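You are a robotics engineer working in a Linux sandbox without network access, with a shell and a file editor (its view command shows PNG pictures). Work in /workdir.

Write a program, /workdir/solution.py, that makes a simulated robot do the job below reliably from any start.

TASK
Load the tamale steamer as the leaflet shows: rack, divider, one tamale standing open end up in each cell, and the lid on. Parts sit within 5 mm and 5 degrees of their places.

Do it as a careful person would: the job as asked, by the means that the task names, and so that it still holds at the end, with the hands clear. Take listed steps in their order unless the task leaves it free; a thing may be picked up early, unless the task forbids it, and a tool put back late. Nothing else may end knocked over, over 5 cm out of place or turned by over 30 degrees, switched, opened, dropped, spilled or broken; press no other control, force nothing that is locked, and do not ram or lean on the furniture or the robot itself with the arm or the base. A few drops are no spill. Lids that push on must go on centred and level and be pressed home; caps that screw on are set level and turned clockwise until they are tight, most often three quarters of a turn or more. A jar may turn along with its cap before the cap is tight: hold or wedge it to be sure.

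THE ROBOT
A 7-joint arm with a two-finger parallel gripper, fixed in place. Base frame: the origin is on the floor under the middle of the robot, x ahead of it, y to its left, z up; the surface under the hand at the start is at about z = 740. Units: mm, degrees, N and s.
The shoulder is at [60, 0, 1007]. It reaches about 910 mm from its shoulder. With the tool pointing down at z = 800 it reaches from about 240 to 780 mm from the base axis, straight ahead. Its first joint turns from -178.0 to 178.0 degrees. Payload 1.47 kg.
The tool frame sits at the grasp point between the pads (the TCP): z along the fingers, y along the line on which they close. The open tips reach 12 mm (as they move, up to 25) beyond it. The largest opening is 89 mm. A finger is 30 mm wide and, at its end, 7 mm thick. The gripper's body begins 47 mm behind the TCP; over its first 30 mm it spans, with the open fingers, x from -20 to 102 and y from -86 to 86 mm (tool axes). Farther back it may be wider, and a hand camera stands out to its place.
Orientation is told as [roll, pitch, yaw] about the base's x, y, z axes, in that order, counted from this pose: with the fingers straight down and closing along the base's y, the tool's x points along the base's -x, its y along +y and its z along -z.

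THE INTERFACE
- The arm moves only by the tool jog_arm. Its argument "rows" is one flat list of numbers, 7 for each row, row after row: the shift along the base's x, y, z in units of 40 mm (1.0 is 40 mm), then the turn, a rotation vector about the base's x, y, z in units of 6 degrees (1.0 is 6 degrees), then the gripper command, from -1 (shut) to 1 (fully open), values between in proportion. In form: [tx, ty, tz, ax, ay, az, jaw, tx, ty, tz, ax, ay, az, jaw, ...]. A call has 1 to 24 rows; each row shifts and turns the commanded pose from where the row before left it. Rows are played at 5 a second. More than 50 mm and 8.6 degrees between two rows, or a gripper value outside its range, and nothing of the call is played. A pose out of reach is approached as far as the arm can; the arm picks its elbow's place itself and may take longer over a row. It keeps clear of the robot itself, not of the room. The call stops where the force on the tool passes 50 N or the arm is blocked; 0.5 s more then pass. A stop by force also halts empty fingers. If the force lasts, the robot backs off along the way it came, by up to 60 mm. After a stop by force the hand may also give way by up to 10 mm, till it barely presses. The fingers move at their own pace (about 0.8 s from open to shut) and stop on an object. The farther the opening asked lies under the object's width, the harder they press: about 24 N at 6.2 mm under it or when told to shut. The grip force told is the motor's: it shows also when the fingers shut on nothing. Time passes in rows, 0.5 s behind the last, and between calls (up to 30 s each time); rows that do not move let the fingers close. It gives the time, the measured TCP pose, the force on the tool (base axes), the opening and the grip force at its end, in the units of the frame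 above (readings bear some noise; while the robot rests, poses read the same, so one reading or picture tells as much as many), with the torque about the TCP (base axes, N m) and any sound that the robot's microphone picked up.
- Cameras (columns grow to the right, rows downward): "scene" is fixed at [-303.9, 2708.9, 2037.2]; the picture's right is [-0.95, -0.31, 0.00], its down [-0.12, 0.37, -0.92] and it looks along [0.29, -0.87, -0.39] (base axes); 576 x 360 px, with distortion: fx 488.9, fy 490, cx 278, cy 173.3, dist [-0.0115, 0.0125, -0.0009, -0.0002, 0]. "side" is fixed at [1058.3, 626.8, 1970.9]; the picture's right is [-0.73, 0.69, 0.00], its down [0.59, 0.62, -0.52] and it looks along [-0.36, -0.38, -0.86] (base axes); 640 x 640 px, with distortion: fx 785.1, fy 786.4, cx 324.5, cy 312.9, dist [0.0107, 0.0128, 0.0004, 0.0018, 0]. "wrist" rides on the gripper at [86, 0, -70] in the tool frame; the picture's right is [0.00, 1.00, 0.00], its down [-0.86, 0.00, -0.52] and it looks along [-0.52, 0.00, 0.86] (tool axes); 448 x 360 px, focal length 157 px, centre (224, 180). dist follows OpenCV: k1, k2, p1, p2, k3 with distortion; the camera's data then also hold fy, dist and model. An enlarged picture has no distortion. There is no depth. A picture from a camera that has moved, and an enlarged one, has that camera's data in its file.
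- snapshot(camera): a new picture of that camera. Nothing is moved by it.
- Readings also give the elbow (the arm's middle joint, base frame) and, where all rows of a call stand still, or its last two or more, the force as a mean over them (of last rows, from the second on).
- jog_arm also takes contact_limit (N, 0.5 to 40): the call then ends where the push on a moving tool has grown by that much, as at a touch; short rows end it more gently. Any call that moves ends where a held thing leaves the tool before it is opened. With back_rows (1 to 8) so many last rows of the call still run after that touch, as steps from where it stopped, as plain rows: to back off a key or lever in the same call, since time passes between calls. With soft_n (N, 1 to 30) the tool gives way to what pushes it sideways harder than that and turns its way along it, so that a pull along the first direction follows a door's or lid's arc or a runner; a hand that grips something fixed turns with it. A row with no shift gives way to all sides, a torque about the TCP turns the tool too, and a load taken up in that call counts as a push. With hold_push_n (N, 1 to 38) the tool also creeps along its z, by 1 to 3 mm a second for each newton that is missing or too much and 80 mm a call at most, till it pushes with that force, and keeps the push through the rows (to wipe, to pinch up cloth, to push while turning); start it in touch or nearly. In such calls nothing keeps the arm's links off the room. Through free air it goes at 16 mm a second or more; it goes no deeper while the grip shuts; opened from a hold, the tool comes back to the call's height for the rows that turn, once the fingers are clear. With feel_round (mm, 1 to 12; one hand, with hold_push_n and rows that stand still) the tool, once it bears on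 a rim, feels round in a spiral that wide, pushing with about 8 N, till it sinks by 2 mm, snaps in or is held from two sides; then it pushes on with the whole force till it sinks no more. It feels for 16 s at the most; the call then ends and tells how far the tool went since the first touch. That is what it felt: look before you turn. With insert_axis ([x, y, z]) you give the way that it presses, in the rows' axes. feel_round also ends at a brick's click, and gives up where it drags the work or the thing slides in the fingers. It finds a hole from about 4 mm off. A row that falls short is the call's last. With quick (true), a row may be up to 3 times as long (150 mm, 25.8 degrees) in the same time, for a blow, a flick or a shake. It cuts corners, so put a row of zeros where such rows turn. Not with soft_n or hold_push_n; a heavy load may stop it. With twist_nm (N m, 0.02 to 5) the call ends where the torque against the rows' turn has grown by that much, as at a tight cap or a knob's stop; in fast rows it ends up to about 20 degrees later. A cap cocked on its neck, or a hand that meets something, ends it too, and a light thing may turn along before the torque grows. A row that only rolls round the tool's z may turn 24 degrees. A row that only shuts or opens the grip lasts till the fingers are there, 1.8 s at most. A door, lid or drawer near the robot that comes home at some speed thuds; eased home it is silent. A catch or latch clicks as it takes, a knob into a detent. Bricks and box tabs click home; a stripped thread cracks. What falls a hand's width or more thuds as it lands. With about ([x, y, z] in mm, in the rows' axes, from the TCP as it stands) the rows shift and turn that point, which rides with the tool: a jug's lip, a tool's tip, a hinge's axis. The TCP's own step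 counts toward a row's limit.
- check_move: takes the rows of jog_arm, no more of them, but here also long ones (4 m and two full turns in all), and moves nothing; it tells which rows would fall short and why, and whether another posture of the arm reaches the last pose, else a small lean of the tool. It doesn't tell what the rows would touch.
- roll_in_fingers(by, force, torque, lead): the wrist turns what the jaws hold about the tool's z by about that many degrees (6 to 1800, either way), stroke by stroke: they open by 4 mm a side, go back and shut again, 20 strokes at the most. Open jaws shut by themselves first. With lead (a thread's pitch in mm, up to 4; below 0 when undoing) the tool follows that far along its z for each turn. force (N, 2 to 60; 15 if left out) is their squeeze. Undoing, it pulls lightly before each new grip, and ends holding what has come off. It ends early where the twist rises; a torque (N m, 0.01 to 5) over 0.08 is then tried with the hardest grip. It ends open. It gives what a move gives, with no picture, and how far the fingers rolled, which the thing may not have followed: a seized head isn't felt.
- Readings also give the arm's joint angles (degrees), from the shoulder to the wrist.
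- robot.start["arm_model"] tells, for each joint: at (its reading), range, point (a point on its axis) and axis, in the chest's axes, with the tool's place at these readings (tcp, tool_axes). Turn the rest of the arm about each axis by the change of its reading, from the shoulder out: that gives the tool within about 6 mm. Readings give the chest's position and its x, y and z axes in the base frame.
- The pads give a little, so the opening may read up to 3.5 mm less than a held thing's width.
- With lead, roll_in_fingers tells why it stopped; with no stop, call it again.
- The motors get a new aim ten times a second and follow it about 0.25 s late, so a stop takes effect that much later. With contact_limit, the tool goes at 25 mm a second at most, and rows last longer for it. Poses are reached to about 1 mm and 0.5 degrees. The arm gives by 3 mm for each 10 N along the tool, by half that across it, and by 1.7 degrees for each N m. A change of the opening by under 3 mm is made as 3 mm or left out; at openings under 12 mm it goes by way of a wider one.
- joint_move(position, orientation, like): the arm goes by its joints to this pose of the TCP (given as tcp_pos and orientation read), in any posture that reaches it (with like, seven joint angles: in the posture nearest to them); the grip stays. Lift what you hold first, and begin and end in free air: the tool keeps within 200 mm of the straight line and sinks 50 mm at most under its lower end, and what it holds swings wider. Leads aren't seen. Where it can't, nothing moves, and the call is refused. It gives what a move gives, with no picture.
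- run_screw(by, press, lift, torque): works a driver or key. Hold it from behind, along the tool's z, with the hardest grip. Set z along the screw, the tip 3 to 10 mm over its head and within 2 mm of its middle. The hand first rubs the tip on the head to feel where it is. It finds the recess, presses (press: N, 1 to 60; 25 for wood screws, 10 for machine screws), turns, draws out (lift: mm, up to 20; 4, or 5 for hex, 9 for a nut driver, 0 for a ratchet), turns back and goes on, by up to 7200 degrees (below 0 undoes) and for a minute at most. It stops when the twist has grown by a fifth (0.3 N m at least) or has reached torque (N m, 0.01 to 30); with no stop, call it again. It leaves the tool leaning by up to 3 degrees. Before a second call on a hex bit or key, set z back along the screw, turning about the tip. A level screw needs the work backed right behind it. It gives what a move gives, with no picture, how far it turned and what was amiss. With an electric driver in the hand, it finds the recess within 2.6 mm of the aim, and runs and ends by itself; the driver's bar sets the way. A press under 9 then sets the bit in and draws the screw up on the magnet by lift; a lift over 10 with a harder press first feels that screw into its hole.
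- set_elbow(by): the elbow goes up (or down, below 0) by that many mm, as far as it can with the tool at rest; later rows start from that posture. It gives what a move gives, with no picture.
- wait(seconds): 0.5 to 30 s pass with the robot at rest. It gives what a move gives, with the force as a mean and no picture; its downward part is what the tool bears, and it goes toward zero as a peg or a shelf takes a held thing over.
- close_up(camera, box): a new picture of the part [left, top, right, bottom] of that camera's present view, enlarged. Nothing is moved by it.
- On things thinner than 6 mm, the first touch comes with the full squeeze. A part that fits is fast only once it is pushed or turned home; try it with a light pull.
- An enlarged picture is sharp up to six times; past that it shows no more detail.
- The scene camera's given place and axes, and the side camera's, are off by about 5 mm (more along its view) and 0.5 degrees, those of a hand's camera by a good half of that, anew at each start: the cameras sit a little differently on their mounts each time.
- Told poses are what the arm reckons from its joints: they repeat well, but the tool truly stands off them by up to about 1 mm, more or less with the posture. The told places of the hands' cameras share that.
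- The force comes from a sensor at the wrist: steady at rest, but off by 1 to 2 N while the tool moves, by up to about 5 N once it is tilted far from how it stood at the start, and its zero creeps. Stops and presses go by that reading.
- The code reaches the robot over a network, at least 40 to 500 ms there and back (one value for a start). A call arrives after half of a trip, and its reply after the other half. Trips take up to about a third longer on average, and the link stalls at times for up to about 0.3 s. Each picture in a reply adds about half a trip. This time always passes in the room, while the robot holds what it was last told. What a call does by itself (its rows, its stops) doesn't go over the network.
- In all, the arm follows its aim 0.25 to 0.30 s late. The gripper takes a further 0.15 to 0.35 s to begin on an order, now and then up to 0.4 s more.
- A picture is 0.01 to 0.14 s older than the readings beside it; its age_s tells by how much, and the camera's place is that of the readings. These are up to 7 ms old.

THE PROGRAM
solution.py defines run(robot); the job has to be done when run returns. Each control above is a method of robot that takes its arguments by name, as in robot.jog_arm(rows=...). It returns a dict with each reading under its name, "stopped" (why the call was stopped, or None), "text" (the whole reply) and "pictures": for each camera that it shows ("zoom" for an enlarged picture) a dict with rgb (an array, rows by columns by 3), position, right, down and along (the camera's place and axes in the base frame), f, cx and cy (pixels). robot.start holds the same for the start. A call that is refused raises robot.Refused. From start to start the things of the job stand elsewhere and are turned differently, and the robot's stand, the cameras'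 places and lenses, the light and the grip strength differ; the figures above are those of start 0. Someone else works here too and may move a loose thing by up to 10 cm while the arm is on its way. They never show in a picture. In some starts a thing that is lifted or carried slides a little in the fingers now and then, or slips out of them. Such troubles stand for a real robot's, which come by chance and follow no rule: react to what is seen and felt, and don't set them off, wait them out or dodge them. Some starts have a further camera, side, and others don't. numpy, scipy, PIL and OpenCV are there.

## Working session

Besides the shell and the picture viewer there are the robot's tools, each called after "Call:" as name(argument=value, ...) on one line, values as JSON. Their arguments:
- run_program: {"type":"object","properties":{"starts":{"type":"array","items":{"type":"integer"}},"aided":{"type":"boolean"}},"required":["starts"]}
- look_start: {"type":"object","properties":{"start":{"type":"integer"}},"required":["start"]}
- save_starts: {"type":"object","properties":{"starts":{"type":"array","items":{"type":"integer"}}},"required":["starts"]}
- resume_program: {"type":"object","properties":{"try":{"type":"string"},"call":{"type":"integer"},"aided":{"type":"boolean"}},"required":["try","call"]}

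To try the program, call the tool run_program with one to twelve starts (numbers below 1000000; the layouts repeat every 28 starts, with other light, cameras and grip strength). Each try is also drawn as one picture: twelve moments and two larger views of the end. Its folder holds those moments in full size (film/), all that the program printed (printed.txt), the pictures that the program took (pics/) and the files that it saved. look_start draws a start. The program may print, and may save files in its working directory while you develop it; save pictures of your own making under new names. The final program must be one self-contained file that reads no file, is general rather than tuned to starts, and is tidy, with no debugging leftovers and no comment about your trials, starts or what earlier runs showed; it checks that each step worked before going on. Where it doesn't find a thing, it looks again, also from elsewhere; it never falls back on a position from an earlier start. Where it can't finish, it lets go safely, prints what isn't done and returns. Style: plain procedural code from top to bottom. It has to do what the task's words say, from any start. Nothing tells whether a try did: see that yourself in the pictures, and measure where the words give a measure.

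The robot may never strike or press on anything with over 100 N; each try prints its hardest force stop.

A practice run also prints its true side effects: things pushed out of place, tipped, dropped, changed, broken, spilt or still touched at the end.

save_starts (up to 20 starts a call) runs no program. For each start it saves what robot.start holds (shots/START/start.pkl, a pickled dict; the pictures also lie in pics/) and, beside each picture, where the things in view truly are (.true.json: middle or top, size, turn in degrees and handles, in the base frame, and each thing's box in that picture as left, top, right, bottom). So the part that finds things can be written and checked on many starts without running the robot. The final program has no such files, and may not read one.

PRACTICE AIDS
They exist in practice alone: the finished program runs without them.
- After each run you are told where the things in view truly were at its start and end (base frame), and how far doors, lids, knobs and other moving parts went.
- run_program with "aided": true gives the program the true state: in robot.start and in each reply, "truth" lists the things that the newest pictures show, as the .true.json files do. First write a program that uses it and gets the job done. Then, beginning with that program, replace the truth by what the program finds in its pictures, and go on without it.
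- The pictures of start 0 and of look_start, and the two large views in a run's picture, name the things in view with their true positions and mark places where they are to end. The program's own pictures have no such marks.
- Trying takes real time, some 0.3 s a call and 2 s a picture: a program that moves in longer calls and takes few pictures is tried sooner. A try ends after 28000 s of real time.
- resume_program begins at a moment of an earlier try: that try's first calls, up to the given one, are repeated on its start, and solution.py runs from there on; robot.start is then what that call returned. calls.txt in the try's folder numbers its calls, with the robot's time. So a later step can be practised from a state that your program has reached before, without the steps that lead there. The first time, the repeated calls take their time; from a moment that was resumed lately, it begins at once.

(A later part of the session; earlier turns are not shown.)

```bash
cd /workdir; cat src/60_job.py; cat /tmp/r1.py
```

```text
# ---------------------------------------------------------------- planning a move

def post_grasps(height, leans):
    """Tool poses in a steel part's frame that take its post, tube or knob, in groups by their lean."""
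    return [[shift(0, 0, height + 12 * np.sin(np.radians(lean))) @ hand_down(yaw, lean) @ shift(0, 0, -12)
             for yaw in range(0, 360, 15)] for lean in leans]


def edge_grasps(kind):
    """Tool poses in a part's frame that take the rack's deck between two legs, a vane's corner or the lid's edge."""
    pad = {"rack": turn("z", 30) @ shift(76, 0, RACK_DECK - DECK_THICKNESS / 2) @ turn("x", 90),
           "divider": shift(70, 0, 19), "lid": shift(85, 0, 6) @ turn("y", 12) @ turn("x", 90)}[kind]
    pads = [turn("z", angle) @ pad for angle in np.linspace(0, 360, EDGE_HOLDS[kind][0], endpoint=False)]
    leans = ((130,), (110,), (150,), (90,)) if kind == "divider" else ((90,), (70, 110))
    return [[pad @ hand_down(90 + 90 * side, side * lean) @ shift(0, 0, -12)
             for pad in pads for side in (-1, 1) for lean in group] for group in leans]


def end_grasps():
    """Tool poses in a tamale's frame that take its open end by the flat sides."""
    return [[shift(0, 0, 32) @ hand_down(yaw, side * lean) @ shift(0, 0, -13) for yaw in (0, 180) for side in (-1, 1)]
            for lean in (0, 10, 20)]


def side_grasps(pose):
    """Tool poses in a tamale's frame that take it by the middle, leaning from its open end, the pads about level."""
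    roll = np.clip(wrap(heading(pose[2]), 90), -25, 25)
    return [[shift(0, 0, 3) @ hand_down(roll + yaw, lean) @ shift(0, 0, -14.5) for yaw in range(0, 360, 90)]
            for lean in (70, 75, 80, 85, 90)]


def width_in(kind, grasp):
    """The width of a thing between the fingers."""
    if kind == "tamale":
        across = grasp[0, 1] ** 2
        return round(np.sqrt(across * TAMALE_WIDTH ** 2 + (1 - across) * TAMALE_THICKNESS ** 2))
    return HOLDS[kind][1] if np.hypot(*(grasp @ (0, 0, 12, 1))[:2]) < 40 else EDGE_HOLDS[kind][1]


def way_in(tool):
    """A tool pose and those that the hand passes as it comes to it, fingers first."""
    return [tool @ shift(0, 0, -back) for back in (0, APPROACH / 2, APPROACH)]


def backed_off(tools, distance):
    """Tool poses moved as nearly upwards as is possible between their own fingers."""
    tools = np.array(tools)
    way = (0, 0, 1) - tools[..., :3, 1] * tools[..., 2:3, 1]
    tools[..., :3, 3] += distance * way / np.maximum(np.linalg.norm(way, axis=-1, keepdims=True), 0.5)
    return tools


def headroom(world, kind, pose):
    """How far a thing is lifted from a pose to be clear of its neighbours, or of the pot's rim."""
    if in_pot(world, pose):
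        return max(45, TABLE_Z + POT_HEIGHT + 20 - underside(kind, pose))
    return 110 if kind in HOLDS and tilt(pose) > 8 else 50


def hand_room(world, name, tools, width, height):
    """The clearance of the barely open hand at each tool pose and on its way up from there."""
    gaps = room(world, tools, width + 5.5, [name])
    for distance in (height, height / 2):
        left = gaps > 0
        gaps[left] = np.minimum(gaps[left], room(world, backed_off(tools[left], distance), width + 5.5, [name]))
    return gaps


def failed_twice(world, tool):
    """Whether taking hold from about this pose has gone wrong twice."""
    return sum(np.less(mismatch(tool, miss), (8, 12)).all() for miss in world["misses"]) > 1


def plan(world, name, grasp_groups, goals, merits, margin):
    """The best grasp, from the first group that allows any, and the goal to go with it; None if there is none."""
    kind, pose, goals = kind_of(name), world["things"][name], np.array(goals)
    for grasps in grasp_groups if len(goals) else []:
        options = []
        for grasp in grasps:
            if (pose @ grasp)[2, 2] > -0.5 or failed_twice(world, pose @ grasp):
                continue
            width = width_in(kind, grasp)
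            tools = way_in(pose @ grasp)
            gap = room(world, [*tools, raised(tools[0], headroom(world, kind, pose))], width + 5.5, [name]).min()
            if gap < 0:
                continue
            gaps = hand_room(world, name, goals @ grasp, width, max(90, headroom(world, kind, goals[0])))
            wrists = np.abs(inverse(world["arm"], [pose @ grasp, *goals @ grasp])[0][:, 6])
            scores = min(gap, 8) + np.minimum(gaps, 3 * margin) + merits - 0.02 * wrists[0] - 0.04 * wrists[1:]
            options += [(score, grasp, goal) for score, goal in zip(scores[gaps > margin], goals[gaps > margin])]
        if options:
            return max(options, key=lambda option: option[0])[1:]
    return None


def free_poses(world, name, poses, margin):
    """Those of the poses in which a thing is well clear of the others, and its gaps there."""
    spheres, poses = load_spheres(kind_of(name)), np.array(poses)
    gaps = gap_to_things(world, apply(poses, spheres[:, :3]), spheres[:, 3], (name, "board", "table"))
    return poses[gaps > margin], gaps[gaps > margin]


def plan_standing_up(world, name, grasp_groups):
    """A tamale is stood up on the board, where it can then be taken from above."""
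    board, steps = world["things"]["board"], range(-120, 121, 40)
    goals, gaps = free_poses(world, name, [board @ upright(x, y, BOARD_HEIGHT + TAMALE_LENGTH / 2, yaw)
                                           for x in steps for y in steps for yaw in range(0, 360, 20)], 20)
    next_gaps = [hand_room(world, name, goals @ grasp, 55, 80) for grasp in end_grasps()[0][::2]]
    gaps = np.minimum(gaps, np.maximum(*next_gaps))
    merits = np.minimum(gaps, 35) - 0.03 * np.linalg.norm(goals[:, :2, 3] - world["things"][name][:2, 3], axis=1)
    return plan(world, name, grasp_groups, goals[gaps > 10], merits[gaps > 10], 12)


def awkward_grasps(world, name):
    """The few grasps that best suit a tamale which lies askew or hemmed in; by its very end if all else has failed."""
    heights = (-34, -20, 3, 20, 34, -46, 46)[:7 if world["stuck"] else 5]
    holds = np.array([(z, lean, yaw, depth) for z in heights for lean in range(-170, 181, 10)
                      for yaw in range(0, 360, 10) for depth in (14.5, 19) if z * np.cos(np.radians(lean)) > 20
                      or abs(z * np.cos(np.radians(lean))) < 20 and 45 < abs(lean) < 135])
    grasps = np.array([shift(0, 0, z) @ hand_down(yaw, lean) @ shift(0, 0, -depth) for z, lean, yaw, depth in holds])
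    tools, gaps = world["things"][name] @ grasps, np.full(len(holds), -np.inf)
    widths = np.array([width_in("tamale", grasp) for grasp in grasps])
    for width in set(widths):
        chosen = (widths == width) & (tools[:, 2, 2] < -0.5)
        gaps[chosen] = room(world, tools[chosen], width + 5.5, [name])
    z, lean, yaw, depth = holds.T
    merits = (np.minimum(gaps, 4) - (z / 25) ** 2 - np.abs(np.abs(lean) - 90) / 40 - np.abs(wrap(yaw, 90)) / 15
              - depth / 3 - tools[:, 2, 2])
    return [[grasps[k]] for k in np.argsort(-merits) if gaps[k] > 0][:25]


def plan_laying_down(world, name):
    """A tamale that can't be stood up as it lies is laid on the board, within easy reach, open end away."""
    sides = grounded("tamale", [lying(0, 0, 0, 0, 0, roll) for roll in range(0, 360, 45)])
    places = [world["things"]["board"] @ upright(x, y, BOARD_HEIGHT + 2, yaw)
              for x in range(-90, 91, 30) for y in range(-120, 121, 20) for yaw in (0, 25)]
    goals, gaps = free_poses(world, name, [place @ side for place in places for side in sides], 14)
    reaches = np.linalg.norm(goals[:, :2, 3] - SHOULDER[:2], axis=1)
    merits = np.minimum(gaps, 30) - np.abs(reaches - 520) / 10 + 15 * np.abs(goals[:, 2, 1])
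    return plan(world, name, awkward_grasps(world, name), goals, merits, 2)


def free_cells(world, name):
    """The cells, in the leaflet's order, that no other tamale stands in or lies across."""
    spheres, ignore = load_spheres("tamale"), [name, "table", *world["things"].keys() - tamales(world)]
    ways = np.array([[raised(seats(world, "tamale", [cell])[0], z) for z in (0, 100)] for cell in range(CELLS)])
    gaps = gap_to_things(world, apply(ways, spheres[:, :3]), spheres[:, 3], ignore).min(1)
    return np.flatnonzero(gaps > 0).tolist()


def plan_tamale(world, name):
    """An upright tamale goes into the first free cell, or is set right in its own; any other goes via the board."""
    pose, free = world["things"][name], free_cells(world, name)
    own = [cell for cell in free if apart(seats(world, "tamale", [cell])[0], pose) < 25]
    if tilt(pose) > 35:
        return plan_standing_up(world, name, side_grasps(pose)) or plan_laying_down(world, name)
    return (plan(world, name, end_grasps(), seats(world, "tamale", (own + free)[:1]), np.array([8, 0]), 1)
            or plan_standing_up(world, name, awkward_grasps(world, name)))


def plan_shove(world, name):
    """Where the shut fingers start and end to slide a lying tamale lengthwise into the open; None if they can't."""
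    pose, spheres, options = world["things"][name], load_spheres("tamale"), []
    for end, swerve, length in product((-1, 1), (-20, 0, 20), (50, 80)):
        yaw = heading(end * pose[:, 2])
        way = turn("z", yaw + swerve)[:3, 0]
        slid = np.array([shift(*way * gone) @ pose for gone in np.linspace(0, length, 5)])
        gaps = gap_to_things(world, apply(slid, spheres[:, :3]), spheres[:, 3], [name])
        if gaps.min() < min(gaps[0], 0) - 3 or (inv(world["things"]["board"]) @ slid[-1])[0, 3] < 20 - BOARD_HALF_X:
            continue
        freed = gap_to_things(world, apply(slid[-1], spheres[:, :3]), spheres[:, 3], [name, "board", "table"])
        for side, lean in product((-90, 90), (0, -10, -20, -30)):
            start = shift(*(pose @ (0, 0, -72 * end, 1))[:3]) @ hand_down(yaw + side, lean) @ shift(0, 0, -29)
            tools = np.array([shift(*way * gone) @ start for gone in np.linspace(0, length + 5, 5)])
            gap = min(room(world, tools, 0, [name]).min(), hand_room(world, name, tools[::4], 0, 100).min())
            if gap > 1:
                options.append((min(gap, 6) + freed, tools[0], tools[-1]))
    return max(options, key=lambda option: option[0])[1:] if options else None


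def plan_setting_out(world, name, grasp_groups, poses):
    """A part is set down, turned as in one of the poses, on the stretch of table where the parts first stood."""
    corners = np.array([place[:3, 3] for place in world["places"].values()])
    spots = [np.array([a, b, 4 - a - b]) @ corners / 4 for a in range(5) for b in range(5 - a)]
    goals, gaps = free_poses(world, name, [upright(x, y, TABLE_Z, yaw) @ pose for pose in grounded(name, poses)
                                           for x, y, _ in spots for yaw in range(0, 360, 20)], 15)
    reaches = np.linalg.norm(goals[:, :2, 3] - SHOULDER[:2], axis=1)
    merits = np.minimum(gaps, 40) - np.abs(reaches - 540) / 5 - 20 * goals[:, 0, 2]
    return plan(world, name, grasp_groups, goals, merits, 8)


def plan_part(world, name):
    """An upright steel part goes into its place. Any other is stood up first, or else laid where it can be."""
    grasp_groups = post_grasps(HOLDS[name][0], range(0, 41, 5))
    if tilt(world["things"][name]) < 8 and (choice := plan(world, name, grasp_groups, seats(world, name), 0, 3)):
        return choice
    count, _, side_tilt = EDGE_HOLDS[name]
    on_its_side = turned(turn("y", side_tilt), 180 + np.arange(count) * 360 / count)
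    groups = grasp_groups + post_grasps(*SIDE_HOLDS[name])
    groups.sort(key=lambda grasps: round(4 * (world["things"][name] @ grasps)[:, 2, 2].min()))
    return (plan_setting_out(world, name, groups, [np.eye(4)])
            or plan_setting_out(world, name, edge_grasps(name), on_its_side))


def plan_move(world, name):
    """The grasp and the goal of a thing's next move; None if it can't be taken."""
    return plan_tamale(world, name) if kind_of(name) == "tamale" else plan_part(world, name)


# ---------------------------------------------------------------- handling

def best_opening(world, name, tools, width):
    """The opening that leaves the fingers most room between a thing and its neighbours at all the tool poses."""
    return max((width + extra for extra in (30, 22, 15, 10, 5.5)),
               key=lambda opening: min((opening - width) / 2, room(world, tools, opening, [name]).min()))


def pinch_gently(world, width):
    """Closes on a tamale just firmly enough to carry it: a hard grip would crush it."""
    opening, squeeze = world["opening"], world["squeezes"].get(width, 3.9)
    for _ in range(6):
        set_opening(world, width - squeeze)
        if 3.3 < world["grip force"] < 7:
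            world["squeezes"][width] = squeeze
            return
        squeeze += np.clip((5.3 - world["grip force"]) / 3, -2, 1.2)
        set_opening(world, opening)
    raise Mishap("the tamale can't be gripped gently")


def take_hold(world, name, tool, width):
    """Goes from just short of a thing to the tool pose, makes sure that the thing is still there, and grips it."""
    kind, pose = kind_of(name), world["things"][name]
    if jog(world, tool, 8, contact_limit=3) and mismatch(world["tool"], tool)[0] > 3:
        raise Mishap(f"the fingers touched something on their way to the {kind}")
    if tilt(pose) < 100 and not in_pot(world, pose) and apart(inspect(world, name, pose), pose) > 5:
        raise Mishap(f"the {kind} has moved")
    if kind == "tamale":
        pinch_gently(world, width)
    else:
        set_opening(world, 0)
        if abs(world["opening"] - width + 1.5) > 4:
            raise Mishap(f"the fingers missed the {kind}")


def pick_up(world, name, grasp):
    kind, pose = kind_of(name), world["things"][name]
    tool, width = pose @ grasp, width_in(kind, grasp)
    opening = best_opening(world, name, way_in(tool), width)
    travel(world, tool @ shift(0, 0, -APPROACH))
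    set_opening(world, opening)
    try:
        take_hold(world, name, tool, width)
    except Mishap:
        world["misses"].append(tool)
        set_opening(world, opening)
        jog(world, tool @ shift(0, 0, -APPROACH), 15)
        raise
    world.update(held=name, width=width, grip=inv(grasp), home=world["things"].pop(name), misses=[], stuck=False)
    if jog(world, raised(world["aim"], headroom(world, kind, pose)), 15):
        raise Mishap(f"the {kind} caught on something")


def lower(world, goal):
    """Lowers the carried thing until it is borne. Returns how far above the goal it came to rest."""
    tool = goal @ inv(world["grip"])
    touch = {"tamale": 2.5, "rack": 4, "divider": 8, "lid": 6}[kind_of(world["held"])]
    if not jog(world, raised(tool, 7), 8, contact_limit=touch):
        jog(world, raised(tool, -12), 1.2, contact_limit=touch)
    return world["tool"][2, 3] - tool[2, 3]


def let_go(world, goal):
    name, world["held"] = world["held"], None
    world["things"][name] = goal
    set_opening(world, best_opening(world, name, [world["tool"]], world["width"]))
    if jog(world, backed_off(world["tool"], 90), 15):
        raise Mishap("the hand caught on something")


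def come_alongside(world, tool):
    """Raises a load beside the pot, over the middle of the table, to cross the rim on the level from there."""
    side = np.sign(world["tool"][1, 3] - world["things"]["pot"][1, 3])
    distance = 145 if kind_of(world["held"]) == "tamale" else 225
    middle = raised(world["things"]["pot"], tool[2, 3] - TABLE_Z)[:3, 3]
    points = [middle + (turn("z", side * angle) @ (distance, 0, 0, 0))[:3] for angle in range(45, 121, 15)]
    for point in sorted(points, key=lambda point: abs(point[0] - 570)):
        gate = shift(*(point - tool[:3, 3])) @ tool
        if room(world, [gate], world["opening"])[0] > 20:
            return travel(world, gate)


def put_down(world, goal):
    kind = kind_of(world["held"])
    above = raised(goal, headroom(world, kind, goal))
    if in_pot(world, goal) and not in_pot(world, world["home"]):
        come_alongside(world, above @ inv(world["grip"]))
    travel(world, above @ inv(world["grip"]))
    if (kind in HOLDS or tilt(goal) > 45) and not in_pot(world, goal):
        lower(world, goal)
        return let_go(world, goal)
    for _ in range(3):
        inspect_grip(world)
        if in_pot(world, goal):
            inspect_pot(world)
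        travel(world, above @ inv(world["grip"]))
        if -9 < lower(world, goal) < (LIP_DEPTH if kind == "lid" else 4.5):
            return let_go(world, goal)
        jog(world, above @ inv(world["grip"]), 15)
    raise Mishap(f"the {kind} doesn't go down into its place")


def carry(world, name, grasp, goal):
    """Takes a thing to a goal and checks the outcome."""
    world["checked"] = False
    pick_up(world, name, grasp)
    put_down(world, goal)
    if in_pot(world, goal):
        world["things"][name] = inspect(world, name, world["things"].pop(name))
    elif in_pot(world, world["home"]) and name not in HOLDS or tilt(goal) > 45:
        del world["things"][name]
        look_afresh(world)


def move(world, name, choice):
    """Looks at a thing from close by and, unless it is in its place, takes it where a fresh plan says."""
    travel(world, world["things"][name] @ choice[0] @ shift(0, 0, -APPROACH))
    world["things"][name] = inspect(world, name, world["things"].pop(name))
    if not seated(world, name):
        if not (choice := plan_move(world, name)):
            raise Mishap(f"the {kind_of(name)} can't be taken as it lies")
        carry(world, name, *choice)


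def tip_lid(world, pose):
    """Presses down the far side of an upturned lid, which raises its near edge to where it can be taken."""
    far = np.cross(np.cross(pose[:3, 2], turn("z", bearing(pose))[:3, 0]), pose[:3, 2])
    x, y, _ = (pose @ (0, 0, 15, 1))[:3] + 68 * far / np.linalg.norm(far)
    tools = np.array([shift(x, y, TABLE_Z + 35) @ hand_down(bearing(pose) + side) for side in (-90, 90, -45, 45, 0)])
    gaps = np.minimum(hand_room(world, "lid", tools, 0, 130), 30)
    if gaps.max() > 5:
        set_opening(world, 0)
        travel(world, raised(tools[gaps.argmax()], 130))
        jog(world, tools[gaps.argmax()], 5, contact_limit=6)
        jog(world, raised(world["tool"], 15), 2)


def shove(world, start, end):
    set_opening(world, 0)
    travel(world, backed_off(start, 100))
    if not jog(world, start, 8, contact_limit=3):
        jog(world, end, 5, contact_limit=4)
        jog(world, start, 5)


def give_back(world):
    """Returns what is held to its place on the table or, failing that, sets it down on what is below."""
    with suppress(Mishap, world["robot"].Refused):
        if not in_pot(world, world["home"]):
            jog(world, raised(world["tool"], 15), 15)
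            put_down(world, world["home"])
    if world["held"]:
        jog(world, raised(world["tool"], -250), 5, contact_limit=4)
        let_go(world, world["tool"] @ world["grip"])


def back_off(world):
    """Empties the hand and takes it clear of everything."""
    if world["held"]:
        give_back(world)
    jog(world, backed_off(world["tool"], np.clip(TABLE_Z + 260 - world["tool"][2, 3], 0, 150)), 20)
    set_opening(world, FULL_OPENING)


def look_afresh(world):
    back_off(world)
    find_everything(world)


# ---------------------------------------------------------------- the job

def fit_part(world, name):
    """Puts the rack, the divider or the lid in its place."""
    for _ in range(6):
        if seated(world, name):
            world["packed"].append(name)
            return
        if not (choice := plan_move(world, name)):
            pose = world["things"].pop(name)
            if name == "lid" and tilt(pose) > 135:
                tip_lid(world, pose)
            raise Mishap(f"the {name} can't be taken as it lies")
        move(world, name, choice)
    raise Mishap(f"the {name} doesn't sit right")


def clear_stray(world, strays):
    """Moves one of the tamales that are askew in the pot or, if all are hemmed in, takes a neighbour out."""
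    poses = {name: world["things"][name] for name in tamales(world) if in_pot(world, world["things"][name])}
    for name in strays:
        if choice := plan_move(world, name):
            return move(world, name, choice) if tilt(poses[name]) < 3 else carry(world, name, *choice)
    distances = {name: apart(pose, poses[strays[0]]) for name, pose in poses.items()}
    for name in sorted(poses, key=distances.get):
        if distances[name] < 85 and (choice := plan_standing_up(world, name, end_grasps())):
            return carry(world, name, *choice)
    world["stuck"] = True
    raise Mishap("a tamale is stuck in the pot")


def bring_tamale(world, names):
    """Moves the first of the tamales that can be taken or, if all are hemmed in, slides one into the open."""
    for name in names:
        if choice := plan_move(world, name):
            return move(world, name, choice)
    for name in names:
        if tilt(world["things"][name]) > 60 and (stroke := plan_shove(world, name)):
            shove(world, *stroke)
            return look_afresh(world)
    world["stuck"] = True
    raise Mishap("no tamale is left that can be taken")


def fill_cells(world):
    """Stands a tamale in each cell. Strays in the pot go first, then the one that is upright, then the nearest."""
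    for _ in range(6 * CELLS):
        poses = {name: world["things"][name] for name in tamales(world) if not seated(world, name)}
        order = sorted(poses, key=lambda name: (-round(poses[name][2, 3] / 25), np.linalg.norm(poses[name][:2, 3])))
        if strays := [name for name in order if in_pot(world, poses[name])]:
            clear_stray(world, strays)
        elif order:
            bring_tamale(world, order)
        elif len(tamales(world)) < CELLS:
            raise Mishap("a tamale is missing or askew")
        elif not world["checked"]:
            look_into_pot(world)
        else:
            return
    raise Mishap("the tamales don't stay in their places")


def persist(world, step, *arguments):
    """Does a step; after each mishap it backs off, finds everything anew and goes on from there."""
    for attempt in range(30):
        try:
            if attempt:
                back_off(world)
                if step not in (calibrate, find_everything):
                    find_everything(world)
            return step(world, *arguments)
        except (Mishap, world["robot"].Refused) as mishap:
            print(f"Mishap: {mishap}.")
    back_off(world)
    raise Mishap("it went wrong too often")


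def run(robot):
    world = {"robot": robot, "arm": read_arm_model(robot.start), "held": None, "jaw": 1.0, "squeezes": {},
             "things": {}, "places": {}, "packed": [], "seen": 0, "checked": False, "stuck": False, "misses": [],
             "mount": np.zeros(6), "white": None, "surveys": 0, "first shades": {}}
    note(world, robot.start)
    picture = robot.start["pictures"]["wrist"]
    world["lens"] = {**camera_of(picture), "size": np.array(picture["rgb"].shape[1::-1])}
    world["lens"]["camera"] = inv(world["tool"]) @ world["lens"]["camera"]
    left = ["rack", "divider", "tamales", "lid"]
    try:
        jog(world, raised(world["tool"], max(0, TABLE_Z + 360 - world["tool"][2, 3])))
        persist(world, calibrate)
        persist(world, find_everything)
        while left:
            if left[0] == "tamales":
                persist(world, fill_cells)
            else:
                persist(world, fit_part, left[0])
            left.pop(0)
        jog(world, raised(world["tool"], 60))
        print("The steamer is loaded.")
    except (Mishap, robot.Refused) as mishap:
        print(f"Stopped, as {mishap}. Not done: {', '.join(left)}.")
import sys; sys.path.insert(0,'/workdir')
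from check import *
import dev
CASES={209:(13,upright(516,47,740,1),upright(525,388,740,13),(559,170,757,80),upright(857,345,740,-3)@shift(-96.5,0,0),upright(614,-459,740,0)),
       210:(0,upright(449,30,740,8),upright(521,332,740,0),(513,144,756,82),upright(742,251,740,3),upright(495,-477,740,0))}
def world_of(k):
    s,pot,board,(x,y,z,yaw),leaf,lid=CASES[k]; st=pickle.load(open(f'/workdir/shots/{s}/start.pkl','rb'))
    W={'arm':read_arm_model(st),'things':{'pot':pot,'board':board,'leaflet':leaf,'lid':lid},'held':None,'stuck':False,'misses':[],'opening':88.8,'packed':['rack','divider']}
    W['things']['rack']=seats(W,'rack')[0]; W['things']['divider']=seats(W,'divider')[0]
    for c in range(6): W['things'][f'tamale {c}']=seats(W,'tamale',[c])[0]
    W['things']['tamale 9']=upright(x,y,z,yaw)@turn('x',-90); return W
if __name__=='__main__':
  ims=[]
  for k in CASES:
    W=world_of(k); fs=pics(f'039_start{k}'); ims+=[draw(U(f),[('tamale',W['things']['tamale 9'])],1,mask=False) for f in fs[-5:-2]]
    t=U(fs[-1])['tool']; W['joints']=inverse(W['arm'],[t])[0][0]
    c=plan_move(W,'tamale 9'); tool=W['things']['tamale 9']@c[0]; a=tool@shift(0,0,-APPROACH); end=inverse(W['arm'],[a])[0][0]
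    print(k,'last',np.round(t[:3,3]),np.round(W['joints']),'approach',np.round(a[:3,3]),np.round(a[:3,2],2),np.round(end),'w',width_in('tamale',c[0]))
    for o in (88.8,77,62,52.5):
        W['opening']=o
        try: r=len(clear_route(W,end))
        except Mishap as m: r=m
        print('  opening',o,'gap',np.round(clearance(W,end[None],o),1),r)
  sheet(ims,3)
```

```bash
cd /workdir; ls runs | tail -30; for k in 209 210; do echo == $k; uniq -c runs/039_start$k/printed.txt | cut -c1-200 | head -20; tail -22 runs/039_start$k/calls.txt | cut -c1-260; done
```

```text
034_start47
034_start49
034_start50
035_start21
036_start200
036_start201
036_start202
036_start203
036_start204
036_start205
036_start206
036_start207
036_start24
036_start25
036_start26
036_start27
037_start26
038_start205
039_start208
039_start209
039_start210
039_start211
039_start212
039_start213
039_start214
039_start215
039_start216
039_start217
039_start218
039_start219
== 209
      1 Mishap: the arm was stopped on its way.
      1 Mishap: the tamale slipped out of the fingers.
     28 Mishap: there is no clear way for the arm.
      1 Stopped, as it went wrong too often. Not done: tamales, lid.
1294 1904.9 s joint_move
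1295 1905.0 s close_up
1296 1906.3 s joint_move
1297 1907.5 s joint_move
1298 1907.7 s close_up
1299 1909.9 s joint_move
1300 1911.3 s joint_move
1301 1912.9 s joint_move
1302 1913.0 s close_up
1303 1914.5 s joint_move
1304 1916.1 s joint_move
1305 1917.5 s joint_move
1306 1918.9 s joint_move
1307 1920.3 s joint_move
1308 1921.7 s joint_move
1309 1921.8 s close_up
1310 1925.3 s joint_move
1311 1926.7 s joint_move
1312 1928.1 s joint_move
1313 1928.2 s close_up
1314 1932.4 s jog_arm
1315 1933.7 s jog_arm
== 210
      1 Mishap: the divider slipped out of the fingers.
      2 Mishap: the tamale slipped out of the fingers.
      1 Mishap: the arm was stopped on its way.
     27 Mishap: there is no clear way for the arm.
      1 Stopped, as it went wrong too often. Not done: tamales, lid.
1357 2403.1 s close_up
1358 2405.0 s joint_move
1359 2406.4 s joint_move
1360 2406.8 s close_up
1361 2409.5 s joint_move
1362 2409.9 s close_up
1363 2411.7 s joint_move
1364 2414.0 s joint_move
1365 2414.4 s close_up
1366 2417.6 s joint_move
1367 2419.3 s joint_move
1368 2421.0 s joint_move
1369 2421.3 s close_up
1370 2423.2 s joint_move
1371 2424.8 s joint_move
1372 2426.5 s joint_move
1373 2428.1 s joint_move
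1374 2429.8 s joint_move
1375 2431.5 s joint_move
1376 2431.8 s close_up
1377 2437.9 s jog_arm
1378 2439.4 s jog_arm
```

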